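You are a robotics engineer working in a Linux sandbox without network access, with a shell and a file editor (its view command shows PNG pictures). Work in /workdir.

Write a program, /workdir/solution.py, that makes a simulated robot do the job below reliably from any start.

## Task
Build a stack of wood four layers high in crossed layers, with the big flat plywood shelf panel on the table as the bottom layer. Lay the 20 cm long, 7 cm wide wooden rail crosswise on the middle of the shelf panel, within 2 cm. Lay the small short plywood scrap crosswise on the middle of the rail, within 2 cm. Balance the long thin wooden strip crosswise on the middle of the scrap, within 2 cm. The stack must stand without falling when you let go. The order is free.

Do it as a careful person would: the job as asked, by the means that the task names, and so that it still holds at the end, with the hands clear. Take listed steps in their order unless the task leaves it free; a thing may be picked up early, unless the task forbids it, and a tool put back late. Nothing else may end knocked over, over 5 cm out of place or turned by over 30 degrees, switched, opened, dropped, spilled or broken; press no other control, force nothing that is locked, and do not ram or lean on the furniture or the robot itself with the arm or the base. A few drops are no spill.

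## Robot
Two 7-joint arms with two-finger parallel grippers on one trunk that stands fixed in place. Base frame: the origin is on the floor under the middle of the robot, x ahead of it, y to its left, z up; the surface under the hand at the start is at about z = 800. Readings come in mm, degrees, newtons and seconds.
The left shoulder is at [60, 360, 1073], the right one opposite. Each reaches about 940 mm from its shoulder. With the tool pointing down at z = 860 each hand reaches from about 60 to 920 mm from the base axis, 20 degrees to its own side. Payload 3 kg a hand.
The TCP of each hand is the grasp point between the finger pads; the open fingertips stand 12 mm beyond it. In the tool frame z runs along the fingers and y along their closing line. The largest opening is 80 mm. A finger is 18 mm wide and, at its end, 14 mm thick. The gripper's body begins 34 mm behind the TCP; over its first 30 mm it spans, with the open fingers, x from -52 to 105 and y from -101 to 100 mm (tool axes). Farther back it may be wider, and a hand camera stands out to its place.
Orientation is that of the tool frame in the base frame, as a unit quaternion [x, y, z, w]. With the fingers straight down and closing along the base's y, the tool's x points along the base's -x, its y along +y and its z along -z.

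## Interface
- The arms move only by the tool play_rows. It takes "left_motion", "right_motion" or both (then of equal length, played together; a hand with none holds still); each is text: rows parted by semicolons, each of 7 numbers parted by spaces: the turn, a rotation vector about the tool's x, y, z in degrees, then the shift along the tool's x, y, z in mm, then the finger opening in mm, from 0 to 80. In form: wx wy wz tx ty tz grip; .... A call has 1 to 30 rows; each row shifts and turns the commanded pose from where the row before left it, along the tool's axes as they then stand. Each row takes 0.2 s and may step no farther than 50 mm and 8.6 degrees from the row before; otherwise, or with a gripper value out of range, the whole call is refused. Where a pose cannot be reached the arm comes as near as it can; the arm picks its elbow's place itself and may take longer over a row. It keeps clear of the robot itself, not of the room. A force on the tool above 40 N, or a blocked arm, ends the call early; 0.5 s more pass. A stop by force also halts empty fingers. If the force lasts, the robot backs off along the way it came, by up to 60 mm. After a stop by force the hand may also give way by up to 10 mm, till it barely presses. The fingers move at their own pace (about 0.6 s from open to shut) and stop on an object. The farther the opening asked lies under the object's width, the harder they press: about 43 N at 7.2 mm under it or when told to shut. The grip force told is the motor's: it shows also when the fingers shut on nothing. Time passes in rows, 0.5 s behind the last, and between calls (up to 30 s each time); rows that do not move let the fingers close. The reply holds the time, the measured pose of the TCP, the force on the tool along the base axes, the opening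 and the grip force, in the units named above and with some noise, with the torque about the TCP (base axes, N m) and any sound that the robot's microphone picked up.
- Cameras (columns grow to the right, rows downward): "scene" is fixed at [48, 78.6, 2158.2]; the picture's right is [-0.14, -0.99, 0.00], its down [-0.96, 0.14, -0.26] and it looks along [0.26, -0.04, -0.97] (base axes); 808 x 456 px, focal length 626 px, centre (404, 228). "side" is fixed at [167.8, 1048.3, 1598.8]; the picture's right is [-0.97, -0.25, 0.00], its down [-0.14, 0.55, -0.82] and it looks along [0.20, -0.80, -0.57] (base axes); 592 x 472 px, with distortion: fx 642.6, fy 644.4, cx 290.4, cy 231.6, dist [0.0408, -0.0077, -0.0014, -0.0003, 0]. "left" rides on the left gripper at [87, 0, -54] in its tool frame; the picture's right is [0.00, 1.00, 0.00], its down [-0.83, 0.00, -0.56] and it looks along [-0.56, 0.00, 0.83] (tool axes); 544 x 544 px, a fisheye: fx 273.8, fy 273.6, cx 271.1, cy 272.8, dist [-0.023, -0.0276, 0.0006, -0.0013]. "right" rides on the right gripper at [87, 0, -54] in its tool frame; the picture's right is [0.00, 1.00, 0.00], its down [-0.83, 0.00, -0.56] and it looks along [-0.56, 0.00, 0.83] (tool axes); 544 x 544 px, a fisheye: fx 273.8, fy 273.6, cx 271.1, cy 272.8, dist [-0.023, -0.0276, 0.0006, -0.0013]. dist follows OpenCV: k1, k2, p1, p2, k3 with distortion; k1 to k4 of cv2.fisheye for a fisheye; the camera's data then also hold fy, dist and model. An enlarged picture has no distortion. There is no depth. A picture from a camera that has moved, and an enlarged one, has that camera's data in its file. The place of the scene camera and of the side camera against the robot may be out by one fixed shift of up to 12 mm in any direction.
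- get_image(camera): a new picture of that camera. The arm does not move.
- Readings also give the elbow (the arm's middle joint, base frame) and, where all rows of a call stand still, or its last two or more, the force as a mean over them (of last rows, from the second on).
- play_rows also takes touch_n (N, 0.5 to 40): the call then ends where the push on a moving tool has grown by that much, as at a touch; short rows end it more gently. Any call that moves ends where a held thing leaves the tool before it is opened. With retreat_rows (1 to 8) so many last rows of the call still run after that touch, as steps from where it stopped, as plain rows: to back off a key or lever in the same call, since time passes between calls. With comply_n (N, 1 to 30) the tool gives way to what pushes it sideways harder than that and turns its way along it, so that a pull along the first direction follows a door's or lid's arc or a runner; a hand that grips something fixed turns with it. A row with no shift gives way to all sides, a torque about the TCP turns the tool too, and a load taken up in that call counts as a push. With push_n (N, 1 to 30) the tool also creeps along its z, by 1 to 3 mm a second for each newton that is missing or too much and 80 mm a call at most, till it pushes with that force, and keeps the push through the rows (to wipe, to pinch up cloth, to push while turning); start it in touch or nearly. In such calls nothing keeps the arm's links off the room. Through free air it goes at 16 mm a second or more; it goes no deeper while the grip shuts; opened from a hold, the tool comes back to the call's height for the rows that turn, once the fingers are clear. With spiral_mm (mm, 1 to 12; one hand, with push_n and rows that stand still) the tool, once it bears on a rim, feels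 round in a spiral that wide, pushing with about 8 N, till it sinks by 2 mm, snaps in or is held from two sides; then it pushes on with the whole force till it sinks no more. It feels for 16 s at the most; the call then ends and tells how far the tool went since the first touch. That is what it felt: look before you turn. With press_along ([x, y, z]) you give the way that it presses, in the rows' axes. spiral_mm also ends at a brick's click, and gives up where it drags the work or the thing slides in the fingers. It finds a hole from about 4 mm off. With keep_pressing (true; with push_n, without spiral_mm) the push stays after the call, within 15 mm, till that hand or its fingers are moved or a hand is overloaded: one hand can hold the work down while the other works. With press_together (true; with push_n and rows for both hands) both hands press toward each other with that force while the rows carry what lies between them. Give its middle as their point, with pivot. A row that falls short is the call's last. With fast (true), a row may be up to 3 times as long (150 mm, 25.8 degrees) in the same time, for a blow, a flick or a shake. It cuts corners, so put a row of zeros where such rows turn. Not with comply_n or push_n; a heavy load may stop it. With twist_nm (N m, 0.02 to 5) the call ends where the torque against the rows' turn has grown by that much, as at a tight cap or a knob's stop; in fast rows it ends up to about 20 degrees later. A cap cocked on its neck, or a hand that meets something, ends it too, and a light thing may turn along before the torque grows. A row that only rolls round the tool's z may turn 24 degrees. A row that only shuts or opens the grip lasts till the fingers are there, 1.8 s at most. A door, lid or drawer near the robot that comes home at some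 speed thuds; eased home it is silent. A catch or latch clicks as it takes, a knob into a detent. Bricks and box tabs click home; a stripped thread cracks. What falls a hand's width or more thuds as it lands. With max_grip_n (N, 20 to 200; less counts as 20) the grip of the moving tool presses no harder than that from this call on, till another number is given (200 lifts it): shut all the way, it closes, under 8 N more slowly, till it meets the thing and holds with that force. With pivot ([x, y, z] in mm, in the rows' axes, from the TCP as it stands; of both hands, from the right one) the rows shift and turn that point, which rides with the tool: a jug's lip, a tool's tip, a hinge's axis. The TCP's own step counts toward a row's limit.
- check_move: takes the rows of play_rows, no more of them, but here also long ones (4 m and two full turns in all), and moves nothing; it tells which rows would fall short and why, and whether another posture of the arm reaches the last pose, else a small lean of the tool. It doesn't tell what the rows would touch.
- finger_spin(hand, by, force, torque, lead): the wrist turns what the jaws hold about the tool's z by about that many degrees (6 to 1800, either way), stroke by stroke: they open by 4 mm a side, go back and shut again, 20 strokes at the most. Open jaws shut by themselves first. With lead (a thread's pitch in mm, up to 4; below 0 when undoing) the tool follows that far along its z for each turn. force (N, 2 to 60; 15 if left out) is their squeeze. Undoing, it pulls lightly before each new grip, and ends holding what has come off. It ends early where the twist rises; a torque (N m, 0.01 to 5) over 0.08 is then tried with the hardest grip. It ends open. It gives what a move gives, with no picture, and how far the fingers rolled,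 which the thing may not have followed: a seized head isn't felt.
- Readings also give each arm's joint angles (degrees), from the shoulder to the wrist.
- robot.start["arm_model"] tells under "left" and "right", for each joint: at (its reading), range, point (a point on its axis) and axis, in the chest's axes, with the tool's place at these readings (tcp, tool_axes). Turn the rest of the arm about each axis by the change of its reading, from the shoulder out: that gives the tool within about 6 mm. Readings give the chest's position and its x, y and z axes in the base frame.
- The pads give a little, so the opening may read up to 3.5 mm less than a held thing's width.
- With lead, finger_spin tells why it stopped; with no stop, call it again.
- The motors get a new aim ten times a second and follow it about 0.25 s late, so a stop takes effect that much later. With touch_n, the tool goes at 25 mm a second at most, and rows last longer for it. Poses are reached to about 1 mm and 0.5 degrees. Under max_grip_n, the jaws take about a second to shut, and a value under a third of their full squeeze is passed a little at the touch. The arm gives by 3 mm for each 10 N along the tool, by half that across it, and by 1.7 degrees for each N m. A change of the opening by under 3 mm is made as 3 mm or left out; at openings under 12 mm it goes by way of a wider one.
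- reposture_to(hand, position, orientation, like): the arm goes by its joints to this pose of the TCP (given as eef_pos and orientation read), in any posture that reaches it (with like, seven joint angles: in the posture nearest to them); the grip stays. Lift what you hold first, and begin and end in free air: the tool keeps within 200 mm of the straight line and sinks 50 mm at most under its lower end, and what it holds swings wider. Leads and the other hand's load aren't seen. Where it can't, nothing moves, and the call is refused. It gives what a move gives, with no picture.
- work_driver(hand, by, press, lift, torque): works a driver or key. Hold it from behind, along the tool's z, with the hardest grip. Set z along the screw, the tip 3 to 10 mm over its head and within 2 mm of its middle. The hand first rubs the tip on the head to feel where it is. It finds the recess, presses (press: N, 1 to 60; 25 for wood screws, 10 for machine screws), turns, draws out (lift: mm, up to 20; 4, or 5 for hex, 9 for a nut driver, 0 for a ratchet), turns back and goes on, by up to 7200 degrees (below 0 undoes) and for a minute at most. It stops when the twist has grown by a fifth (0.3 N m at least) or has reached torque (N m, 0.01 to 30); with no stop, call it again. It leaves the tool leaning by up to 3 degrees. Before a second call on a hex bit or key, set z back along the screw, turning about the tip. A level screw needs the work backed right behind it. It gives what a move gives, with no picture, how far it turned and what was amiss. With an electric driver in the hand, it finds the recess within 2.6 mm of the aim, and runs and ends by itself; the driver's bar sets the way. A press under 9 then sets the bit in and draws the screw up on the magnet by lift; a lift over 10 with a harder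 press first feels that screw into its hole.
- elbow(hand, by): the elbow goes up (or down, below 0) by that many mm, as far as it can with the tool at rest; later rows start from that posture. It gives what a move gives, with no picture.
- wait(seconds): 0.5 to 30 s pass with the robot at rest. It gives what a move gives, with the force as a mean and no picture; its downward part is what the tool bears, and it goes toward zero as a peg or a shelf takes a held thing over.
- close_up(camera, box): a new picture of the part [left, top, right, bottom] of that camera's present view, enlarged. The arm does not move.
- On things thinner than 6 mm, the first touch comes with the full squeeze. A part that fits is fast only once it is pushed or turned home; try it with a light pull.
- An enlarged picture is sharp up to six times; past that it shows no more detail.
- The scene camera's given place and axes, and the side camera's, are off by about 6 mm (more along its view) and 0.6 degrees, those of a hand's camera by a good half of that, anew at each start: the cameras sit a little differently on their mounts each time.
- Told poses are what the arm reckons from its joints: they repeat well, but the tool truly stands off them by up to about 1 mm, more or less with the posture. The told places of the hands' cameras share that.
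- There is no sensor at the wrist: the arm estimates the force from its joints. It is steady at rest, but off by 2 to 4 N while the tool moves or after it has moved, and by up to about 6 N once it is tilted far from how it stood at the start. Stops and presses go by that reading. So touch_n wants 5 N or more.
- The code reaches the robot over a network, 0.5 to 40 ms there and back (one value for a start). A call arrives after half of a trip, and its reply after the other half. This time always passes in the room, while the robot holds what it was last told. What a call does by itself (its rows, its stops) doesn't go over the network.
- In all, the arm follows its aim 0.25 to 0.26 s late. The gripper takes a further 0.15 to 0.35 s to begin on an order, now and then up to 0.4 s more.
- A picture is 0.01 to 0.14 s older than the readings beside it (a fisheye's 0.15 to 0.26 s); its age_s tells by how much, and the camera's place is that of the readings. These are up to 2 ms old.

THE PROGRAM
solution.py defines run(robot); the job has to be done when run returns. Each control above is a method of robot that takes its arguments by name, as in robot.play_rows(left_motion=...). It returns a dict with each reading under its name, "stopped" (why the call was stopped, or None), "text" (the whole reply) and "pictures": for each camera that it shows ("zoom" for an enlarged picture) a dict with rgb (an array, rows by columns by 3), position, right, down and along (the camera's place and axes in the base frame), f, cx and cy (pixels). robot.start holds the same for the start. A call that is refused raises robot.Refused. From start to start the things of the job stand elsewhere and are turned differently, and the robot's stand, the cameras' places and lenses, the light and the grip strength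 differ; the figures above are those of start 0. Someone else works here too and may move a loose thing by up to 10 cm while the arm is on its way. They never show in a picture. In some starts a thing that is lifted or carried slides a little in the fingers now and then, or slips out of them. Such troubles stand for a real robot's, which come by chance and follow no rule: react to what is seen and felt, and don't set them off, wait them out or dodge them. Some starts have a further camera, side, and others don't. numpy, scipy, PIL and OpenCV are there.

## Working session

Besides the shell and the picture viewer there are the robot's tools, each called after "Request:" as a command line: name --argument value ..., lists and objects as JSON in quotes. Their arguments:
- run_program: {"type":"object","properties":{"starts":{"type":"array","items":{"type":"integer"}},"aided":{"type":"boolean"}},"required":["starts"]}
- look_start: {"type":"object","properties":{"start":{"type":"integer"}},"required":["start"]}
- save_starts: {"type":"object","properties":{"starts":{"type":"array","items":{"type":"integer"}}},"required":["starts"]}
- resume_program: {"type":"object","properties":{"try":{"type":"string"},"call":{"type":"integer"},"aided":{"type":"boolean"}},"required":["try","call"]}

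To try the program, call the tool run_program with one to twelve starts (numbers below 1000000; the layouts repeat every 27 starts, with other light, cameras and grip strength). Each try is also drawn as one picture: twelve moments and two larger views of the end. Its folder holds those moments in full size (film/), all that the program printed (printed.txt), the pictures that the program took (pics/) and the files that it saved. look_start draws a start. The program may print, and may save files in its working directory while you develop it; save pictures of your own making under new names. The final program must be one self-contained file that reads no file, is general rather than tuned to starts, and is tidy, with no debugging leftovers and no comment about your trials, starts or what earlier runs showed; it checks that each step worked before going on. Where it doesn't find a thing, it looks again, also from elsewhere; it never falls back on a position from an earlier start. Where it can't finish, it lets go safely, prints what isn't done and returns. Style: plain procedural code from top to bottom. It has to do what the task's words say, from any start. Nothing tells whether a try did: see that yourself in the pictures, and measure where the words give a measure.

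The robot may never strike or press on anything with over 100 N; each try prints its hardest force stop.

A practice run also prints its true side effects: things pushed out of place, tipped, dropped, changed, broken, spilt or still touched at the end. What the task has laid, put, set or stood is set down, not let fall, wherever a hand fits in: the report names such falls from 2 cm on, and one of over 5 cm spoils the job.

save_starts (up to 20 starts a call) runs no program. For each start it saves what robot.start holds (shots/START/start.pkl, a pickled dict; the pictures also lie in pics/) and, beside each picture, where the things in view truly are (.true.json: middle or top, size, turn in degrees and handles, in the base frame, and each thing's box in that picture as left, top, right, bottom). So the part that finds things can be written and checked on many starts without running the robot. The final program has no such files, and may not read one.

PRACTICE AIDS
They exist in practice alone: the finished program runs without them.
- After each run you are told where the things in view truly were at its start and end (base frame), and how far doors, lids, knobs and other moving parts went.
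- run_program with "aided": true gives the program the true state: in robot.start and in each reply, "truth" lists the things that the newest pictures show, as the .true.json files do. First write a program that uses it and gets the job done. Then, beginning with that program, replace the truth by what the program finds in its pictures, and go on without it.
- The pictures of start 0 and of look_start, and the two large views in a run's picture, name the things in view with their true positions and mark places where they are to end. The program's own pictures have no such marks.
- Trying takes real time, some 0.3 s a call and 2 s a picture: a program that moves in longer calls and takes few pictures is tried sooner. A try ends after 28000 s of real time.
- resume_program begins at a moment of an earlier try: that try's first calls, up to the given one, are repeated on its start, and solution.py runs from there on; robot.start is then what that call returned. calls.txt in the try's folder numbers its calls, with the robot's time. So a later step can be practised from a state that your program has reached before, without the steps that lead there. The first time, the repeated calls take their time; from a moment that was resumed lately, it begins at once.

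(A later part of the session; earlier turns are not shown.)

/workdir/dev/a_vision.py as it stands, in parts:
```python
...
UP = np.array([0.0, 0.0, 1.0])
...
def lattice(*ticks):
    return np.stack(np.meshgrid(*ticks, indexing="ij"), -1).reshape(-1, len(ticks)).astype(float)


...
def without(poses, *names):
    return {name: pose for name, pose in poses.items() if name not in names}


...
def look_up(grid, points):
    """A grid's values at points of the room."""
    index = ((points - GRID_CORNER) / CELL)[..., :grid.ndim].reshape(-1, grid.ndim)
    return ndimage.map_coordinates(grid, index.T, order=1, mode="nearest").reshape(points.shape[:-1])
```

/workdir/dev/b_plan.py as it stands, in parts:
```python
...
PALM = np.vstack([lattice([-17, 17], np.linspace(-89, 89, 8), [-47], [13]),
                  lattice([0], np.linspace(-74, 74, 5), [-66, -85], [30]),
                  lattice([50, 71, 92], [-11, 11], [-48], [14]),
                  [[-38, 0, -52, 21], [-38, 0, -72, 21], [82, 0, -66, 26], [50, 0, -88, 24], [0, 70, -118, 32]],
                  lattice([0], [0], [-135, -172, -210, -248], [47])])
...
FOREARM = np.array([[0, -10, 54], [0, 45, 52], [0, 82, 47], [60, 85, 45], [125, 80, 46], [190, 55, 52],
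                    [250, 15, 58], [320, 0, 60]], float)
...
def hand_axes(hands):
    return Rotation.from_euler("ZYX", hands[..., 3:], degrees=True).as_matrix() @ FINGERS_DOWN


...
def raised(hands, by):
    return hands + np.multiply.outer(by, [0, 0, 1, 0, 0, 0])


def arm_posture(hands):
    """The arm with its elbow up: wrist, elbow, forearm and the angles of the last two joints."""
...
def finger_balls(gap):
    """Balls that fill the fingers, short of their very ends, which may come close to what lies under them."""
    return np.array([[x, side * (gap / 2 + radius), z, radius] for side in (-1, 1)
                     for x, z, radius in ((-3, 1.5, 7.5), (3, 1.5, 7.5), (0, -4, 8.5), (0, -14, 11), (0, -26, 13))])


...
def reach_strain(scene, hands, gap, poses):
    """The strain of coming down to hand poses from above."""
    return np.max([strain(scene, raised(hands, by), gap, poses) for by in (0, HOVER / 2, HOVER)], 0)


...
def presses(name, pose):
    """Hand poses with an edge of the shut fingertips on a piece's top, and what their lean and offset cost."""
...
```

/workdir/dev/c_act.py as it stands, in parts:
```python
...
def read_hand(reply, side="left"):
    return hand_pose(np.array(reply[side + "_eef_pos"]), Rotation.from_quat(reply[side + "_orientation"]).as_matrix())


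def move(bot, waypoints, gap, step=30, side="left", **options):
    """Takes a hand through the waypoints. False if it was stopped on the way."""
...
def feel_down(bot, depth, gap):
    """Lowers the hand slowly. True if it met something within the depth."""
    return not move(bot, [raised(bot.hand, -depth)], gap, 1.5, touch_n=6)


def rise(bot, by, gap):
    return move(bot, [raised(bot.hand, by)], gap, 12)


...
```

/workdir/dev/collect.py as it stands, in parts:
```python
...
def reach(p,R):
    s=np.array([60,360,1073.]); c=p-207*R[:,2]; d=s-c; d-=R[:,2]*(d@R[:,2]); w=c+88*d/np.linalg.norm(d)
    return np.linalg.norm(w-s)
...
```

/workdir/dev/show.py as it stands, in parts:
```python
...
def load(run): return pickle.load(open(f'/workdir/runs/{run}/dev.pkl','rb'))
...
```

Request:
resume_program --try "018_start144" --call 36

```text
start 144: the program ran to its end; ended at 85 s after 0 calls; force stops 0; side effects: rail is still touched; picture: runs/022_start144/film.png
truly, at the start (base frame, mm): fir rail middle [366.0, 179.0, 809.0], turned -180.0 degrees; plywood shelf panel middle [410.0, -120.0, 809.0], turned 90.0 degrees; plywood scrap middle [699.0, 407.0, 809.0], turned -180.0 degrees; fir trim strip middle [365.0, 317.0, 806.0], turned -180.0 degrees; brad nailer middle [606.0, 110.0, 966.0], turned 78.0 degrees; beige brad nailer trigger middle [600.0, 82.0, 960.0], slid to -0.0 (shut 0.0, open 7.0); pack two left latch middle [556.0, 67.0, 824.0], turned to -0.0 degrees (shut 0.0, open 8.0); battery pack middle [595.0, 59.0, 821.0], turned 78.0 degrees; beige brad nailer depth dial middle [647.0, 199.0, 1068.0], turned to 90.0 degrees (shut 0.0, open 180.0); beige impact driver square bit middle [727.0, 92.0, 1008.0], turned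 to 0.0 degrees (shut 0.0, open 360.0); pack two right latch middle [634.0, 51.0, 824.0], turned to -0.0 degrees (shut 0.0, open 8.0); beige brad nailer safety tip middle [632.0, 232.0, 1058.0], slid to -0.0 (shut 0.0, open 7.0); tape measure middle [565.0, 215.0, 833.0], turned 160.0 degrees; glue bottle middle [695.0, -5.0, 817.0], turned -12.0 degrees; beige impact driver trigger middle [786.0, -6.0, 949.0], slid to -0.0 (shut 0.0, open 7.0); glue bottle cap middle [709.0, 61.0, 817.0], turned -12.0 degrees
truly, at the end (base frame, mm): fir rail middle [366.0, 179.0, 809.0], turned -180.0 degrees; plywood shelf panel middle [410.0, -120.0, 809.0], turned 90.0 degrees; plywood scrap middle [699.0, 407.0, 809.0], turned -180.0 degrees; fir trim strip middle [365.0, 317.0, 806.0], turned -180.0 degrees; tape measure middle [565.0, 215.0, 833.0], turned 160.0 degrees; pack two left latch middle [556.0, 67.0, 824.0], turned to -0.0 degrees (shut 0.0, open 8.0); battery pack middle [595.0, 59.0, 821.0], turned 78.0 degrees; beige brad nailer trigger middle [600.0, 82.0, 960.0], slid to -0.0 (shut 0.0, open 7.0); pack two right latch middle [634.0, 51.0, 824.0], turned to -0.0 degrees (shut 0.0, open 8.0); brad nailer middle [606.0, 110.0, 966.0], turned 78.0 degrees; beige brad nailer safety tip middle [632.0, 232.0, 1058.0], slid to -0.0 (shut 0.0, open 7.0); glue bottle cap middle [709.0, 61.0, 817.0], turned -12.0 degrees; beige brad nailer depth dial middle [647.0, 199.0, 1068.0], turned to 90.0 degrees (shut 0.0, open 180.0); glue bottle middle [695.0, -5.0, 817.0], turned -12.0 degrees; screw carton lid middle [706.0, 267.0, 1035.0], turned to 147.1 degrees (shut 0.0, open 175.0); beige impact driver square bit middle [727.0, 92.0, 1008.0], turned to 0.0 degrees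 (shut 0.0, open 360.0)
truly, parts that move: beige brad nailer trigger slides from 0 (shut) to 7 (open) mm: -0 at the start, -0 to -0 on the way, -0 at the end; pack two left latch turns from 0 (shut) to 8 (open) degrees: -0 at the start, -0 to -0 on the way, -0 at the end; beige brad nailer depth dial turns from 0 (shut) to 180 (open) degrees: 90 at the start, 90 to 90 on the way, 90 at the end; beige impact driver square bit turns from 0 (shut) to 360 (open) degrees: 0 at the start, 0 to 0 on the way, 0 at the end; pack two right latch turns from 0 (shut) to 8 (open) degrees: -0 at the start, -0 to -0 on the way, -0 at the end; beige brad nailer safety tip slides from 0 (shut) to 7 (open) mm: -0 at the start, -0 to -0 on the way, -0 at the end; beige impact driver trigger slides from 0 (shut) to 7 (open) mm: -0 at the start, -0 to -0 on the way, -0 at the end; screw carton lid turns from 0 (shut) to 175 (open) degrees: 147.1 at the start, 147.1 to 147.1 on the way, 147.1 at the end
time: 84.7
left_eef_pos: [366.4, 176.6, 832.8]
left_orientation: [0.703, 0.704, 0.074, -0.074]
left_wrist_force: [-1.2, 1.1, -0.8]
left_moment: [0.02, -0.05, 0.04]
left_finger_gap: 0.0
left_gripper_force: 35.2
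left_joint angles: [6.0, 2.5, 25.5, 158.5, -24.7, 27.9, -35.6]
left_elbow: [144.0, 315.0, 1385.0]
left joints allow a turn about the tool's z of: [170.0, -150.0]
stopped in row 8 (left hand): the force on the tool changed by as much as was asked; the commanded pose now lies on the row's line, as far along as the tool got
['stopped', 'text', 'time', 'left_eef_pos', 'left_orientation', 'left_wrist_force', 'left_moment', 'left_finger_gap', 'left_gripper_force', 'left_joint angles', 'left_elbow', 'right_eef_pos', 'right_orientation', 'right_wrist_force', 'right_moment', 'right_finger_gap', 'right_gripper_force', 'right_joint angles', 'right_elbow', "left joints allow a turn about the tool's z of", 'chest position', 'chest axes', 'stopped in row 8 (left hand)', 'pictures', 'arm_model']
```

```bash
cd /workdir/dev; cat > probe.py <<'E'


def show(tag, r):
    print(tag, r["time"], r["left_eef_pos"], r["left_wrist_force"], "gap", r["left_finger_gap"], r["left_gripper_force"], (r["stopped"] or "")[:90])


def run(robot):
    show("start", robot.start)
    for i in range(4):
        show("up", robot.play_rows(left_motion="0 0 0 0 0 -1 0"))
    for k in range(5):
        show("touch", robot.play_rows(left_motion=";".join(["0 0 0 0 0 1.5 0"] * 8), touch_n=6))
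        show("press", robot.play_rows(left_motion="0 0 0 0 0 1 0;0 0 0 0 0 1 0"))
        show("drag", robot.play_rows(left_motion="-3.9 0 0 0 0 0 0".replace("-3.9 0 0 0 0 0", "0 0 0 -3.9 0 0.8") + ";0 0 0 0 0 0 0"))
        show("up", robot.play_rows(left_motion="0 0 0 0 0 -3 0;0 0 0 0 0 -3 0"))
E
cat a_vision.py b_plan.py c_act.py probe.py > ../solution.py
```

```text
(no output)
```

Request:
resume_program --try "018_start144" --call 36

```text
start 144: the program ran to its end; ended at 108 s after 24 calls; force stops 0; side effects: none; picture: runs/023_start144/film.png
truly, at the start (base frame, mm): fir rail middle [366.0, 179.0, 809.0], turned -180.0 degrees; plywood shelf panel middle [410.0, -120.0, 809.0], turned 90.0 degrees; plywood scrap middle [699.0, 407.0, 809.0], turned -180.0 degrees; fir trim strip middle [365.0, 317.0, 806.0], turned -180.0 degrees; brad nailer middle [606.0, 110.0, 966.0], turned 78.0 degrees; beige brad nailer trigger middle [600.0, 82.0, 960.0], slid to -0.0 (shut 0.0, open 7.0); pack two left latch middle [556.0, 67.0, 824.0], turned to -0.0 degrees (shut 0.0, open 8.0); battery pack middle [595.0, 59.0, 821.0], turned 78.0 degrees; beige brad nailer depth dial middle [647.0, 199.0, 1068.0], turned to 90.0 degrees (shut 0.0, open 180.0); beige impact driver square bit middle [727.0, 92.0, 1008.0], turned to 0.0 degrees (shut 0.0, open 360.0); pack two right latch middle [634.0, 51.0, 824.0], turned to -0.0 degrees (shut 0.0, open 8.0); beige brad nailer safety tip middle [632.0, 232.0, 1058.0], slid to -0.0 (shut 0.0, open 7.0); tape measure middle [565.0, 215.0, 833.0], turned 160.0 degrees; glue bottle middle [695.0, -5.0, 817.0], turned -12.0 degrees; beige impact driver trigger middle [786.0, -6.0, 949.0],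 slid to -0.0 (shut 0.0, open 7.0); glue bottle cap middle [709.0, 61.0, 817.0], turned -12.0 degrees
truly, at the end (base frame, mm): fir rail middle [367.0, 162.0, 809.0], turned -179.0 degrees; plywood shelf panel middle [410.0, -120.0, 809.0], turned 90.0 degrees; plywood scrap middle [699.0, 407.0, 809.0], turned -180.0 degrees; fir trim strip middle [365.0, 317.0, 806.0], turned -180.0 degrees; tape measure middle [565.0, 215.0, 833.0], turned 160.0 degrees; pack two left latch middle [556.0, 67.0, 824.0], turned to -0.0 degrees (shut 0.0, open 8.0); battery pack middle [595.0, 59.0, 821.0], turned 78.0 degrees; pack two right latch middle [634.0, 51.0, 824.0], turned to -0.0 degrees (shut 0.0, open 8.0); brad nailer middle [606.0, 110.0, 966.0], turned 78.0 degrees; beige brad nailer safety tip middle [632.0, 232.0, 1058.0], slid to -0.0 (shut 0.0, open 7.0); glue bottle cap middle [709.0, 61.0, 817.0], turned -12.0 degrees; beige brad nailer depth dial middle [647.0, 199.0, 1068.0], turned to 90.0 degrees (shut 0.0, open 180.0); glue bottle middle [695.0, -5.0, 817.0], turned -12.0 degrees; beige impact driver square bit middle [727.0, 92.0, 1008.0], turned to 0.0 degrees (shut 0.0, open 360.0); screw carton lid middle [706.0, 267.0, 1035.0], turned to 147.1 degrees (shut 0.0, open 175.0); screw carton middle [788.0, 249.0, 903.0], turned 78.0 degrees
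truly, parts that move: beige brad nailer trigger slides from 0 (shut) to 7 (open) mm: -0 at the start, -0 to -0 on the way, -0 at the end; pack two left latch turns from 0 (shut) to 8 (open) degrees: -0 at the start, -0 to -0 on the way, -0 at the end; beige brad nailer depth dial turns from 0 (shut) to 180 (open) degrees: 90 at the start, 90 to 90 on the way, 90 at the end; beige impact driver square bit turns from 0 (shut) to 360 (open) degrees: 0 at the start, 0 to 0 on the way, 0 at the end; pack two right latch turns from 0 (shut) to 8 (open) degrees: -0 at the start, -0 to -0 on the way, -0 at the end; beige brad nailer safety tip slides from 0 (shut) to 7 (open) mm: -0 at the start, -0 to -0 on the way, -0 at the end; beige impact driver trigger slides from 0 (shut) to 7 (open) mm: -0 at the start, -0 to -0 on the way, -0 at the end; screw carton lid turns from 0 (shut) to 175 (open) degrees: 147.1 at the start, 147.1 to 147.1 on the way, 147.1 at the end
start 84.7 [366.4, 176.6, 832.8] [-1.2, 1.1, -0.8] gap 0.0 35.2 stopped in row 8 (left hand): the force on the tool changed by as much as was asked; the c
up 85.4 [366.4, 176.4, 833.9] [-0.5, 1.4, -0.6] gap 0.0 35.0 
up 86.1 [366.3, 176.5, 834.8] [-0.4, 0.9, -0.5] gap 0.0 34.7 
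up 86.9 [366.5, 176.7, 836.0] [-0.4, 0.5, -1.0] gap 0.0 35.0 
up 87.6 [365.9, 175.7, 836.8] [0.7, 0.2, -1.4] gap 0.0 34.6 
touch 89.1 [366.3, 176.9, 832.6] [-0.2, 0.2, -0.5] gap 0.0 34.7 stopped in row 5 (left hand): the force on the tool changed by as much as was asked; the c
press 90.1 [366.3, 176.8, 832.6] [-1.6, 1.8, 5.8] gap 0.0 34.5 
drag 91.0 [367.2, 173.9, 832.7] [0.3, 5.0, 13.5] gap 0.0 34.6 
up 91.9 [366.1, 171.9, 834.7] [-0.5, 0.4, -1.0] gap 0.0 34.8 
touch 93.2 [366.5, 172.9, 832.7] [-0.9, -0.2, 0.6] gap 0.0 34.8 stopped in row 4 (left hand): the force on the tool changed by as much as was asked; the c
press 94.2 [366.5, 172.9, 832.6] [-2.6, 1.5, 7.8] gap 0.0 35.0 
drag 95.1 [367.1, 170.6, 832.7] [-0.6, 8.4, 12.9] gap 0.0 34.8 
up 96.0 [366.0, 167.8, 834.7] [0.5, 0.8, -1.0] gap 0.0 35.3 
touch 97.3 [366.3, 168.6, 832.7] [-1.0, 1.4, -0.3] gap 0.0 34.9 stopped in row 4 (left hand): the force on the tool changed by as much as was asked; the c
press 98.3 [366.4, 168.6, 832.6] [-2.6, 2.8, 6.5] gap 0.0 34.9 
drag 99.2 [366.9, 165.7, 832.7] [0.3, 5.9, 8.6] gap 0.0 35.5 
up 100.1 [366.2, 164.1, 835.0] [-0.5, 1.1, -0.8] gap 0.0 34.4 
touch 101.5 [366.0, 164.3, 832.8] [-0.5, 1.5, 0.5] gap 0.0 34.9 stopped in row 4 (left hand): the force on the tool changed by as much as was asked; the c
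press 102.4 [366.3, 164.5, 832.7] [-3.1, 0.9, 6.6] gap 0.0 34.7 
drag 103.3 [366.9, 161.8, 832.6] [-2.3, 6.4, 12.7] gap 0.0 34.9 
up 104.3 [366.0, 160.4, 834.8] [0.6, 1.3, -1.5] gap 0.0 34.5 
touch 105.6 [366.1, 160.3, 832.8] [-0.1, 1.3, 0.5] gap 0.0 35.1 stopped in row 4 (left hand): the force on the tool changed by as much as was asked; the c
press 106.5 [366.1, 160.4, 832.7] [-3.4, 0.4, 7.2] gap 0.0 34.9 
drag 107.4 [366.7, 158.9, 832.7] [-0.6, 6.9, 14.3] gap 0.0 35.1 
up 108.4 [365.9, 156.2, 834.7] [0.1, 1.5, -0.7] gap 0.0 34.7
```

```bash
cd /workdir/dev; cat > probe.py <<'E'


def show(tag, r):
    print(tag, r["time"], r["left_eef_pos"], r["left_wrist_force"], "gap", r["left_finger_gap"], r["left_gripper_force"], (r["stopped"] or "")[:70])


def run(robot):
    bot = SimpleNamespace(robot=robot, reply=robot.start, hand=read_hand(robot.start))
    for k in range(14):
        pressed = raised(bot.hand, -2)
        s = 8 if k % 4 < 2 else -8
        move(bot, [pressed, pressed + [0, s, 0, 0, 0, 0]], 0, 5); show("slide %d" % s, bot.reply)
        rise(bot, 6, 0)
        feel_down(bot, 14, 0)
E
cat a_vision.py b_plan.py c_act.py probe.py > ../solution.py
```

```text
(no output)
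```

Request:
resume_program --try "018_start144" --call 36

```text
start 144: the program ran to its end; ended at 143 s after 42 calls; force stops 2, the hardest at 40 N; side effects: rail is still touched; picture: runs/024_start144/film.png
truly, at the start (base frame, mm): fir rail middle [366.0, 179.0, 809.0], turned -180.0 degrees; plywood shelf panel middle [410.0, -120.0, 809.0], turned 90.0 degrees; plywood scrap middle [699.0, 407.0, 809.0], turned -180.0 degrees; fir trim strip middle [365.0, 317.0, 806.0], turned -180.0 degrees; brad nailer middle [606.0, 110.0, 966.0], turned 78.0 degrees; beige brad nailer trigger middle [600.0, 82.0, 960.0], slid to -0.0 (shut 0.0, open 7.0); pack two left latch middle [556.0, 67.0, 824.0], turned to -0.0 degrees (shut 0.0, open 8.0); battery pack middle [595.0, 59.0, 821.0], turned 78.0 degrees; beige brad nailer depth dial middle [647.0, 199.0, 1068.0], turned to 90.0 degrees (shut 0.0, open 180.0); beige impact driver square bit middle [727.0, 92.0, 1008.0], turned to 0.0 degrees (shut 0.0, open 360.0); pack two right latch middle [634.0, 51.0, 824.0], turned to -0.0 degrees (shut 0.0, open 8.0); beige brad nailer safety tip middle [632.0, 232.0, 1058.0], slid to -0.0 (shut 0.0, open 7.0); tape measure middle [565.0, 215.0, 833.0], turned 160.0 degrees; glue bottle middle [695.0, -5.0, 817.0], turned -12.0 degrees; beige impact driver trigger middle [786.0, -6.0, 949.0], slid to -0.0 (shut 0.0, open 7.0); glue bottle cap middle [709.0, 61.0, 817.0], turned -12.0 degrees
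truly, at the end (base frame, mm): fir rail middle [371.0, 185.0, 809.0], turned -175.0 degrees; plywood shelf panel middle [410.0, -120.0, 809.0], turned 90.0 degrees; plywood scrap middle [699.0, 407.0, 809.0], turned -180.0 degrees; fir trim strip middle [365.0, 317.0, 806.0], turned -180.0 degrees; tape measure middle [565.0, 215.0, 833.0], turned 160.0 degrees; pack two left latch middle [556.0, 67.0, 824.0], turned to -0.0 degrees (shut 0.0, open 8.0); battery pack middle [595.0, 59.0, 821.0], turned 78.0 degrees; pack two right latch middle [634.0, 51.0, 824.0], turned to -0.0 degrees (shut 0.0, open 8.0); brad nailer middle [606.0, 110.0, 966.0], turned 78.0 degrees; beige brad nailer safety tip middle [632.0, 232.0, 1058.0], slid to -0.0 (shut 0.0, open 7.0); glue bottle cap middle [709.0, 61.0, 817.0], turned -12.0 degrees; beige brad nailer depth dial middle [647.0, 199.0, 1068.0], turned to 90.0 degrees (shut 0.0, open 180.0); glue bottle middle [695.0, -5.0, 817.0], turned -12.0 degrees; screw carton lid middle [706.0, 267.0, 1035.0], turned to 147.1 degrees (shut 0.0, open 175.0); beige impact driver square bit middle [727.0, 92.0, 1008.0], turned to 0.0 degrees (shut 0.0, open 360.0); screw carton middle [788.0, 249.0, 903.0], turned 78.0 degrees
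truly, parts that move: beige brad nailer trigger slides from 0 (shut) to 7 (open) mm: -0 at the start, -0 to -0 on the way, -0 at the end; pack two left latch turns from 0 (shut) to 8 (open) degrees: -0 at the start, -0 to -0 on the way, -0 at the end; beige brad nailer depth dial turns from 0 (shut) to 180 (open) degrees: 90 at the start, 90 to 90 on the way, 90 at the end; beige impact driver square bit turns from 0 (shut) to 360 (open) degrees: 0 at the start, 0 to 0 on the way, 0 at the end; pack two right latch turns from 0 (shut) to 8 (open) degrees: -0 at the start, -0 to -0 on the way, -0 at the end; beige brad nailer safety tip slides from 0 (shut) to 7 (open) mm: -0 at the start, -0 to -0 on the way, -0 at the end; beige impact driver trigger slides from 0 (shut) to 7 (open) mm: -0 at the start, -0 to -0 on the way, -0 at the end; screw carton lid turns from 0 (shut) to 175 (open) degrees: 147.1 at the start, 147.1 to 147.1 on the way, 147.1 at the end
slide 8 85.8 [366.4, 177.2, 833.0] [-0.2, 1.4, -0.6] gap 9.9 1.3 stopped in row 3 (left hand): the force on the tool passed its limit a
slide 8 90.3 [366.9, 184.1, 832.7] [0.8, -2.0, 6.0] gap 0.0 0.0 
slide -8 94.5 [366.4, 177.3, 832.7] [-2.3, 3.6, 6.0] gap 0.0 0.1 
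slide -8 98.7 [366.2, 170.1, 832.7] [-1.5, 4.7, 7.0] gap 0.0 0.1 
slide 8 102.9 [366.7, 175.6, 832.8] [0.0, -2.6, 4.2] gap 0.0 0.0 
slide 8 107.2 [366.8, 183.8, 832.5] [0.0, -2.3, 5.3] gap 0.0 0.2 
slide -8 111.4 [367.1, 177.1, 832.6] [0.5, 3.4, 5.1] gap 0.0 0.0 
slide -8 115.5 [366.8, 170.0, 832.7] [0.2, 3.9, 7.2] gap 0.0 0.0 
slide 8 119.7 [366.9, 175.6, 832.6] [-1.3, -2.0, 5.4] gap 0.0 0.3 
slide 8 123.9 [366.3, 183.1, 832.7] [-0.1, -2.2, 5.6] gap 0.0 0.1 
slide -8 128.2 [366.4, 177.3, 832.6] [0.7, 3.4, 7.0] gap 0.0 0.0 
slide -8 132.4 [366.6, 169.5, 832.6] [-0.7, 4.1, 7.3] gap 0.0 0.0 
slide 8 136.6 [366.7, 175.7, 832.6] [-0.7, -2.6, 5.3] gap 0.0 0.4 
slide 8 140.5 [366.8, 178.7, 832.8] [-1.5, 1.1, 1.5] gap 0.0 0.0 stopped in row 4 (left hand): the force on the tool passed its limit a
```

```bash
cd /workdir/dev; cat > probe.py <<'E'


def run(robot):
    bot = SimpleNamespace(robot=robot, reply=robot.start, hand=read_hand(robot.start))
    rise(bot, 10, 0)
    y = bot.hand[1] + 2.5
    x = bot.hand[0]
    for tag, gap, pitch, roll, yaw in (("shut pitch12", 0, 12, 0, -90), ("open14 pitch12", 14, 12, 0, -90), ("shut roll12", 0, 0, 12, -90), ("shut both", 0, 12, 12, -90), ("shut pitch24", 0, 24, 0, -90)):
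        stops = {1: [], -1: []}
        off = 0
        for k in range(24):
            s = 1 if k % 2 == 0 else -1
            h = np.array([x, y + off, 842, yaw, pitch, roll], float)
            a = hand_axes(h); tips = lattice([-9, 9], [-14, 14], [12]) @ a.T
            h[:3] = np.array([x, y + off, 819]) - 12 * a[:, 2] * [1, 1, 0] - tips[:, 2].min() * UP
            move(bot, [raised(h, 4)], gap, 8)
            feel_down(bot, 14, gap)
            pressed = raised(bot.hand, -2); y0 = bot.hand[1]
            ok = move(bot, [pressed, pressed + [0, s * 20, 0, 0, 0, 0]], gap, 5)
            if not ok: stops[s].append((round(bot.hand[1] - y0), bot.reply["left_finger_gap"]))
            off += bot.hand[1] - y0
            rise(bot, 6, gap)
        print(tag, "lead", stops[1], "trail", stops[-1], "off", round(off), flush=True)
        y += off
        rise(bot, 10, gap)
E
cat a_vision.py b_plan.py c_act.py probe.py > ../solution.py
```

```text
(no output)
```

Request:
resume_program --try "018_start144" --call 36

```text
start 144: the program ran to its end; ended at 806 s after 486 calls; force stops 0; side effects: none; picture: runs/025_start144/film.png
truly, at the start (base frame, mm): fir rail middle [366.0, 179.0, 809.0], turned -180.0 degrees; plywood shelf panel middle [410.0, -120.0, 809.0], turned 90.0 degrees; plywood scrap middle [699.0, 407.0, 809.0], turned -180.0 degrees; fir trim strip middle [365.0, 317.0, 806.0], turned -180.0 degrees; brad nailer middle [606.0, 110.0, 966.0], turned 78.0 degrees; beige brad nailer trigger middle [600.0, 82.0, 960.0], slid to -0.0 (shut 0.0, open 7.0); pack two left latch middle [556.0, 67.0, 824.0], turned to -0.0 degrees (shut 0.0, open 8.0); battery pack middle [595.0, 59.0, 821.0], turned 78.0 degrees; beige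 brad nailer depth dial middle [647.0, 199.0, 1068.0], turned to 90.0 degrees (shut 0.0, open 180.0); beige impact driver square bit middle [727.0, 92.0, 1008.0], turned to 0.0 degrees (shut 0.0, open 360.0); pack two right latch middle [634.0, 51.0, 824.0], turned to -0.0 degrees (shut 0.0, open 8.0); beige brad nailer safety tip middle [632.0, 232.0, 1058.0], slid to -0.0 (shut 0.0, open 7.0); tape measure middle [565.0, 215.0, 833.0], turned 160.0 degrees; glue bottle middle [695.0, -5.0, 817.0], turned -12.0 degrees; beige impact driver trigger middle [786.0, -6.0, 949.0], slid to -0.0 (shut 0.0, open 7.0); glue bottle cap middle [709.0, 61.0, 817.0], turned -12.0 degrees
truly, at the end (base frame, mm): fir rail middle [423.0, 152.0, 809.0], turned -179.0 degrees; plywood shelf panel middle [410.0, -126.0, 809.0], turned 91.0 degrees; plywood scrap middle [699.0, 407.0, 809.0], turned -180.0 degrees; fir trim strip middle [365.0, 317.0, 806.0], turned -180.0 degrees; pack two left latch middle [556.0, 67.0, 824.0], turned to -0.0 degrees (shut 0.0, open 8.0); tape measure middle [565.0, 215.0, 833.0], turned 160.0 degrees; battery pack middle [595.0, 59.0, 821.0], turned 78.0 degrees; pack two right latch middle [634.0, 51.0, 824.0], turned to -0.0 degrees (shut 0.0, open 8.0); brad nailer middle [606.0, 110.0, 966.0], turned 78.0 degrees; glue bottle cap middle [709.0, 61.0, 817.0], turned -12.0 degrees; beige brad nailer safety tip middle [632.0, 232.0, 1058.0], slid to -0.0 (shut 0.0, open 7.0); glue bottle middle [695.0, -5.0, 817.0], turned -12.0 degrees; beige brad nailer depth dial middle [647.0, 199.0, 1068.0], turned to 90.0 degrees (shut 0.0, open 180.0); beige impact driver square bit middle [727.0, 92.0, 1008.0], turned to 0.0 degrees (shut 0.0, open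 360.0); screw carton lid middle [706.0, 267.0, 1035.0], turned to 147.1 degrees (shut 0.0, open 175.0); pack one left latch middle [760.0, -41.0, 824.0], turned to -0.0 degrees (shut 0.0, open 8.0)
truly, parts that move: beige brad nailer trigger slides from 0 (shut) to 7 (open) mm: -0 at the start, -0 to -0 on the way, -0 at the end; pack two left latch turns from 0 (shut) to 8 (open) degrees: -0 at the start, -0 to -0 on the way, -0 at the end; beige brad nailer depth dial turns from 0 (shut) to 180 (open) degrees: 90 at the start, 90 to 90 on the way, 90 at the end; beige impact driver square bit turns from 0 (shut) to 360 (open) degrees: 0 at the start, 0 to 0 on the way, 0 at the end; pack two right latch turns from 0 (shut) to 8 (open) degrees: -0 at the start, -0 to -0 on the way, -0 at the end; beige brad nailer safety tip slides from 0 (shut) to 7 (open) mm: -0 at the start, -0 to -0 on the way, -0 at the end; beige impact driver trigger slides from 0 (shut) to 7 (open) mm: -0 at the start, -0 to -0 on the way, -0 at the end; screw carton lid turns from 0 (shut) to 175 (open) degrees: 147.1 at the start, 147.1 to 147.1 on the way, 147.1 at the end
shut pitch12 lead [] trail [] off -6
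open14 pitch12 lead [] trail [] off -7
shut roll12 lead [] trail [] off -3
shut both lead [] trail [] off -12
shut pitch24 lead [] trail [] off -11
```

```bash
cd /workdir/dev; cat > probe.py <<'E'


def run(robot):
    bot = SimpleNamespace(robot=robot, reply=robot.start, hand=read_hand(robot.start))
    home = bot.hand.copy()
    for tag, opts, roll in (("cap", {"touch_n": 25}, 0), ("plain", {}, 0), ("corner", {}, 4)):
        stops = []
        for k in range(60):
            pressed = raised(bot.hand, -2)
            s = 8 if bot.hand[1] < home[1] + 3 else -8
            if not move(bot, [pressed, pressed + [0, s, 0, 0, 0, 0]], 0, 5, **opts):
                stops.append((k, s, bot.reply["left_finger_gap"], bot.reply["stopped"][11:75]))
            h = raised(bot.hand, 6); h[0] = home[0]; h[3:] = home[3:] + [0, 0, roll]
            move(bot, [h], 0, 12)
            feel_down(bot, 14, 0)
        print(tag, stops, flush=True)
E
cat a_vision.py b_plan.py c_act.py probe.py > ../solution.py
```

```text
(no output)
```

Request:
resume_program --try "018_start144" --call 36

```text
start 144: the program ran to its end; ended at 840 s after 540 calls; force stops 1, the hardest at 40 N; side effects: rail is still touched; picture: runs/026_start144/film.png
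truly, at the start (base frame, mm): fir rail middle [366.0, 179.0, 809.0], turned -180.0 degrees; plywood shelf panel middle [410.0, -120.0, 809.0], turned 90.0 degrees; plywood scrap middle [699.0, 407.0, 809.0], turned -180.0 degrees; fir trim strip middle [365.0, 317.0, 806.0], turned -180.0 degrees; brad nailer middle [606.0, 110.0, 966.0], turned 78.0 degrees; beige brad nailer trigger middle [600.0, 82.0, 960.0], slid to -0.0 (shut 0.0, open 7.0); pack two left latch middle [556.0, 67.0, 824.0], turned to -0.0 degrees (shut 0.0, open 8.0); battery pack middle [595.0, 59.0, 821.0], turned 78.0 degrees; beige brad nailer depth dial middle [647.0, 199.0, 1068.0], turned to 90.0 degrees (shut 0.0, open 180.0); beige impact driver square bit middle [727.0, 92.0, 1008.0], turned to 0.0 degrees (shut 0.0, open 360.0); pack two right latch middle [634.0, 51.0, 824.0], turned to -0.0 degrees (shut 0.0, open 8.0); beige brad nailer safety tip middle [632.0, 232.0, 1058.0], slid to -0.0 (shut 0.0, open 7.0); tape measure middle [565.0, 215.0, 833.0], turned 160.0 degrees; glue bottle middle [695.0, -5.0, 817.0], turned -12.0 degrees; beige impact driver trigger middle [786.0, -6.0, 949.0], slid to -0.0 (shut 0.0, open 7.0); glue bottle cap middle [709.0, 61.0, 817.0], turned -12.0 degrees
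truly, at the end (base frame, mm): fir rail middle [457.0, 160.0, 809.0], turned 179.0 degrees; plywood shelf panel middle [410.0, -123.0, 809.0], turned 90.0 degrees; plywood scrap middle [699.0, 407.0, 809.0], turned -180.0 degrees; fir trim strip middle [365.0, 317.0, 806.0], turned -180.0 degrees; tape measure middle [568.0, 216.0, 833.0], turned 158.0 degrees; pack two left latch middle [556.0, 67.0, 824.0], turned to -0.0 degrees (shut 0.0, open 8.0); battery pack middle [595.0, 59.0, 821.0], turned 78.0 degrees; pack two right latch middle [634.0, 51.0, 824.0], turned to -0.0 degrees (shut 0.0, open 8.0); brad nailer middle [606.0, 110.0, 966.0], turned 78.0 degrees; beige brad nailer safety tip middle [632.0, 232.0, 1058.0], slid to -0.0 (shut 0.0, open 7.0); glue bottle cap middle [709.0, 61.0, 817.0], turned -12.0 degrees; beige brad nailer depth dial middle [647.0, 199.0, 1068.0], turned to 90.0 degrees (shut 0.0, open 180.0); glue bottle middle [695.0, -5.0, 817.0], turned -12.0 degrees; screw carton lid middle [706.0, 267.0, 1035.0], turned to 147.1 degrees (shut 0.0, open 175.0); beige impact driver square bit middle [727.0, 92.0, 1008.0], turned to 0.0 degrees (shut 0.0, open 360.0); screw carton middle [788.0, 249.0, 903.0], turned 78.0 degrees
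truly, parts that move: beige brad nailer trigger slides from 0 (shut) to 7 (open) mm: -0 at the start, -0 to -0 on the way, -0 at the end; pack two left latch turns from 0 (shut) to 8 (open) degrees: -0 at the start, -0 to -0 on the way, -0 at the end; beige brad nailer depth dial turns from 0 (shut) to 180 (open) degrees: 90 at the start, 90 to 90 on the way, 90 at the end; beige impact driver square bit turns from 0 (shut) to 360 (open) degrees: 0 at the start, 0 to 0 on the way, 0 at the end; pack two right latch turns from 0 (shut) to 8 (open) degrees: -0 at the start, -0 to -0 on the way, -0 at the end; beige brad nailer safety tip slides from 0 (shut) to 7 (open) mm: -0 at the start, -0 to -0 on the way, -0 at the end; beige impact driver trigger slides from 0 (shut) to 7 (open) mm: -0 at the start, -0 to -0 on the way, -0 at the end; screw carton lid turns from 0 (shut) to 175 (open) degrees: 147.1 at the start, 147.1 to 147.1 on the way, 147.1 at the end
cap [(11, -8, 9.9, 'row 4 (left hand): the force on the tool passed its limit at 40 ')]
plain []
corner []
```

```bash
cd /workdir/dev; cat > t18.py <<'E'
import pickle,sys
exec(open('a_vision.py').read()+open('b_plan.py').read()+open('c_act.py').read())
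np.set_printoptions(precision=1,suppress=True,linewidth=200)
D=pickle.load(open('../runs/019_start156/dev.pkl','rb'))
c,b=D['maps'][0]; e=[p for p in D['pics'] if p['n']==49][0]
sc=SimpleNamespace(clutter=c.astype('f4'),bench=b,poses=e['poses'],random=np.random.default_rng(0))
def parts(h):
    arm=arm_posture(h[None]); balls=np.vstack([PALM,finger_balls(0)])
    pts=h[:3]+balls[:,:3]@arm.axes[0].T; tc=look_up(sc.clutter,pts)-balls[:,3]
    fb=arm.wrist[:, None] + FOREARM[:, :1] * arm.back[:, None] + FOREARM[:, 1:2] * arm.side[:, None]
    return 'palm %.0f (ball %d) forearm %s bend %.0f twist %.0f reach %.0f'%(tc[:len(PALM)].min(),tc[:len(PALM)].argmin()-len(PALM),(look_up(sc.clutter,fb)-FOREARM[:,2])[0],arm.bend[0],arm.twist[0],arm.reach[0])
h=np.array([648.8,313.3,832.4,-44.8,-20,0]); 
for by in (0,22,45): print(parts(raised(h,by)))
hands,eff=presses('scrap',sc.poses['scrap']); hard=reach_strain(sc,hands,0,without(sc.poses,'scrap'))
for k in np.argsort(hard+eff)[:14]: print(hands[k],'%.2f %.2f'%(hard[k],eff[k]),parts(hands[k]))
E
python t18.py
```

```text
palm 27 (ball -9) forearm [ 79.9  44.7  18.2  37.3  87.5 143.1 192.5 223.1] bend 14 twist -76 reach 466
palm 32 (ball -3) forearm [ 76.2  45.1  18.8  51.1 101.4 158.6 200.1 232.6] bend 16 twist -72 reach 462
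palm 26 (ball -3) forearm [ 76.   49.4  25.1  67.8 117.4 165.  208.4 242.9] bend 19 twist -70 reach 460
[648.2 314.5 832.4 -45.  -20.    0. ] 1.57 0.35 palm 28 (ball -9) forearm [ 80.4  45.   19.3  38.3  88.5 143.9 193.1 223.7] bend 14 twist -76 reach 466
[647.9 315.  834.8 -15.  -20.  -12. ] 1.54 0.50 palm 35 (ball -9) forearm [ 82.6  41.2  20.9  46.1  96.4 149.7 195.1 225.6] bend 13 twist -57 reach 464
[649.1 315.1 832.4 -60.  -20.   -0. ] 1.87 0.35 palm 29 (ball -9) forearm [ 69.1  29.4  14.3  45.4  95.5 150.  196.  226.7] bend 21 twist -90 reach 479
[647.7 314.8 834.8 -75.  -20.   12. ] 1.74 0.50 palm 23 (ball -34) forearm [ 86.3  45.4  22.9  44.   94.4 147.6 194.1 224.5] bend 11 twist -113 reach 460
[648.2 312.9 834.  -75.  -10.   12. ] 1.88 0.42 palm 14 (ball -34) forearm [ 84.4  53.2  26.4  43.3  83.4 140.4 193.8 223. ] bend 12 twist -85 reach 459
[649.8 314.5 834.  -15.  -10.  -12. ] 1.98 0.42 palm 24 (ball -24) forearm [ 59.7  26.4  14.7  40.6  91.9 147.7 194.8 226.1] bend 25 twist -37 reach 487
[647.1 309.1 834.8   0.  -20.   12. ] 2.33 0.50 palm 7 (ball -3) forearm [ 74.8 100.7 103.6 122.5 144.  174.5 208.  225.8] bend 10 twist 52 reach 458
[648.6 313.6 834.  -90.  -10.   12. ] 2.51 0.42 palm 10 (ball -34) forearm [ 76.   47.7  16.5  37.2  84.  142.  193.2 223.8] bend 16 twist -107 reach 467
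[648.  312.1 834.  -60.  -10.   12. ] 2.60 0.42 palm 11 (ball -2) forearm [ 88.8  64.9  43.1  58.8  91.2 143.8 197.  224. ] bend 10 twist -59 reach 454
[667.  314.5 832.4 -45.  -20.    0. ] 2.93 0.10 palm 13 (ball -9) forearm [ 65.3  29.5  10.8  31.5  82.2 137.1 188.  218.5] bend 16 twist -74 reach 483
[647.6 313.6 832.4 -30.  -20.    0. ] 2.87 0.35 palm 27 (ball -9) forearm [ 93.4  51.7  20.   35.8  81.  137.8 191.5 221. ] bend 8 twist -58 reach 454
[648.6 315.6 834.8 -90.  -20.   12. ] 2.79 0.50 palm 11 (ball -34) forearm [ 73.4  29.7  11.8  52.9 101.5 155.2 198.1 228.7] bend 19 twist -125 reach 475
[648.9 315.7 834.8 -30.  -20.  -12. ] 2.79 0.50 palm 30 (ball -9) forearm [ 70.9  26.2   8.5  53.7 102.9 156.8 199.  229.6] bend 21 twist -68 reach 479
[650.1 313.4 831.4 -60.  -10.    0. ] 3.03 0.28 palm 10 (ball -2) forearm [ 54.4  33.1  12.8  33.4  83.  141.1 191.4 222.5] bend 26 twist -70 reach 489
```

```bash
cd /workdir/dev; cat > probe.py <<'E'


def show(tag, r):
    h = read_hand(r)
    print(tag, r["time"], h, "q", r["left_joint angles"], "elbow off", np.array(r["left_elbow"]) - arm_posture(h[None]).elbow[0], r["stopped"], [l for l in r["text"].split("\n") if "leant" in l])


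def run(robot):
    np.set_printoptions(precision=1, suppress=True, linewidth=200)
    r = robot.start; show("start", r)
    for k in range(3):
        q = np.array(r["left_joint angles"])
        like = q + q[2] * np.array([2, 0, -2, 0, 0, 0, 0])
        r = robot.reposture_to(hand="left", position=r["left_eef_pos"], orientation=r["left_orientation"], like=like.tolist())
        show("reposture", r)
    print(r["text"][-400:])
    bot = SimpleNamespace(robot=robot, reply=r, hand=read_hand(r))
    move(bot, [raised(bot.hand, -37)], 0, 5, touch_n=7); show("down", bot.reply)
    feel_down(bot, 14, 0); show("felt", bot.reply)
E
cat a_vision.py b_plan.py c_act.py probe.py > ../solution.py
```

```text
(no output)
```

Request:
resume_program --try "018_start156" --call 53

```text
start 156: the program ran to its end; ended at 108 s after 5 calls; force stops 0; side effects: scrap is still touched; picture: runs/027_start156/film.png
truly, at the start (base frame, mm): fir rail middle [320.0, 160.0, 809.0], turned -180.0 degrees; plywood shelf panel middle [360.0, -170.0, 809.0], turned 90.0 degrees; plywood scrap middle [670.0, 311.0, 809.0], turned 180.0 degrees; fir trim strip middle [454.0, 349.0, 806.0], turned 180.0 degrees; brad nailer middle [556.0, 59.0, 966.0], turned 78.0 degrees; beige impact driver square bit middle [677.0, 42.0, 1008.0], turned to 0.0 degrees (shut 0.0, open 360.0); beige brad nailer trigger middle [550.0, 31.0, 960.0], slid to -0.0 (shut 0.0, open 7.0); impact driver middle [738.0, -61.0, 942.0], turned 120.0 degrees; beige impact driver trigger middle [735.0, -57.0, 949.0], slid to -0.0 (shut 0.0, open 7.0); beige brad nailer depth dial middle [597.0, 149.0, 1068.0], turned to 90.0 degrees (shut 0.0, open 180.0); beige brad nailer safety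 tip middle [582.0, 182.0, 1058.0], slid to -0.0 (shut 0.0, open 7.0); screw carton first flap middle [728.0, 147.0, 1030.0], turned to 55.0 degrees (shut 0.0, open 170.0); glue bottle middle [645.0, -56.0, 817.0], turned -12.0 degrees; battery pack middle [545.0, 9.0, 821.0], turned 78.0 degrees; pack two left latch middle [506.0, 17.0, 824.0], turned to -0.0 degrees (shut 0.0, open 8.0); screw carton lid middle [656.0, 217.0, 1035.0], turned to 147.1 degrees (shut 0.0, open 175.0)
truly, at the end (base frame, mm): fir rail middle [361.0, -170.0, 827.0], turned -180.0 degrees; plywood shelf panel middle [360.0, -170.0, 809.0], turned 90.0 degrees; plywood scrap middle [670.0, 311.0, 809.0], turned -180.0 degrees; fir trim strip middle [454.0, 349.0, 806.0], turned 180.0 degrees; screw carton middle [738.0, 199.0, 903.0], turned 77.0 degrees; tape measure middle [515.0, 165.0, 833.0], turned 160.0 degrees; screw carton lid middle [656.0, 217.0, 1035.0], turned to 147.1 degrees (shut 0.0, open 175.0); screw carton second flap middle [749.0, 243.0, 1023.0], turned to 36.0 degrees (shut 0.0, open 170.0); beige brad nailer safety tip middle [582.0, 182.0, 1058.0], slid to -0.0 (shut 0.0, open 7.0); screw carton first flap middle [728.0, 147.0, 1030.0], turned to 55.0 degrees (shut 0.0, open 170.0); beige brad nailer depth dial middle [597.0, 149.0, 1068.0], turned to 90.0 degrees (shut 0.0, open 180.0); glue bottle cap middle [659.0, 10.0, 817.0], turned -12.0 degrees; battery pack middle [545.0, 9.0, 821.0], turned 78.0 degrees; beige brad nailer trigger middle [550.0, 31.0, 960.0], slid to -0.0 (shut 0.0, open 7.0); beige impact driver square bit middle [677.0, 42.0, 1008.0], turned to 0.0 degrees (shut 0.0, open 360.0); brad nailer middle [556.0, 59.0, 966.0], turned 78.0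 degrees
truly, parts that move: beige impact driver square bit turns from 0 (shut) to 360 (open) degrees: 0 at the start, 0 to 0 on the way, 0 at the end; beige brad nailer trigger slides from 0 (shut) to 7 (open) mm: -0 at the start, -0 to -0 on the way, -0 at the end; beige impact driver trigger slides from 0 (shut) to 7 (open) mm: -0 at the start, -0 to -0 on the way, -0 at the end; beige brad nailer depth dial turns from 0 (shut) to 180 (open) degrees: 90 at the start, 90 to 90 on the way, 90 at the end; beige brad nailer safety tip slides from 0 (shut) to 7 (open) mm: -0 at the start, -0 to -0 on the way, -0 at the end; screw carton first flap turns from 0 (shut) to 170 (open) degrees: 55 at the start, 55 to 55 on the way, 55 at the end; pack two left latch turns from 0 (shut) to 8 (open) degrees: -0 at the start, -0 to -0 on the way, -0 at the end; screw carton lid turns from 0 (shut) to 175 (open) degrees: 147.1 at the start, 147.1 to 147.1 on the way, 147.1 at the end
start 100.2 [647.8 313.7 877.5 -44.9 -19.9   0. ] q [17.0, 20.7, -12.1, 126.3, 44.9, 23.8, -78.7] elbow off [ -0.8 -25.5  -2.5] None []
reposture 101.3 [647.5 313.8 877.6 -44.9 -19.9   0.1] q [4.1, 20.0, 0.8, 127.3, 36.3, 21.0, -72.9] elbow off [ 0.5 -1.2 -0.7] None []
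reposture 102.1 [647.5 313.8 877.8 -44.9 -19.9   0.1] q [4.1, 20.0, 0.8, 127.3, 36.5, 21.1, -73.0] elbow off [ 0.6 -1.2 -0.8] None []
reposture 102.8 [647.5 313.8 877.8 -44.9 -19.9   0.1] q [4.1, 20.0, 0.8, 127.3, 36.5, 21.1, -73.0] elbow off [ 0.6 -1.2 -0.8] None []
eef_pos: [330.6, -619.4, 1229.8]
right_orientation: [0.0, 1.0, 0.001, -0.003]
right_wrist_force: [-0.5, 1.0, -1.0]
right_moment: [-0.15, -0.05, 0.13]
right_finger_gap: 0.0
right_gripper_force: 20.6
right_joint angles: [2.5, -40.9, -32.0, 126.0, -20.3, 90.6, -22.9]
right_elbow: [-91.9, -410.1, 1358.0]
chest position: [0.1, 0.1, 1072.9]
chest axes: [[1.0, 0.0, 0.0], [0.0, 1.0, 0.0], [0.0, 0.0, 1.0]]
down 105.3 [647.2 314.1 840.8 -44.9 -19.9   0.1] q [4.0, 24.9, 1.6, 126.0, 41.8, 17.8, -78.3] elbow off [ 0.4 -0.8 -0.9] None []
felt 107.8 [647.2 314.8 833.1 -44.9 -19.9   0.1] q [3.4, 26.0, 2.3, 125.7, 42.5, 17.0, -79.2] elbow off [ 0.8  0.7 -1.2] stopped in row 10 (left hand): the force on the tool changed by as much as was asked; the commanded pose now lies on the row's line, as far along as the tool got []
```

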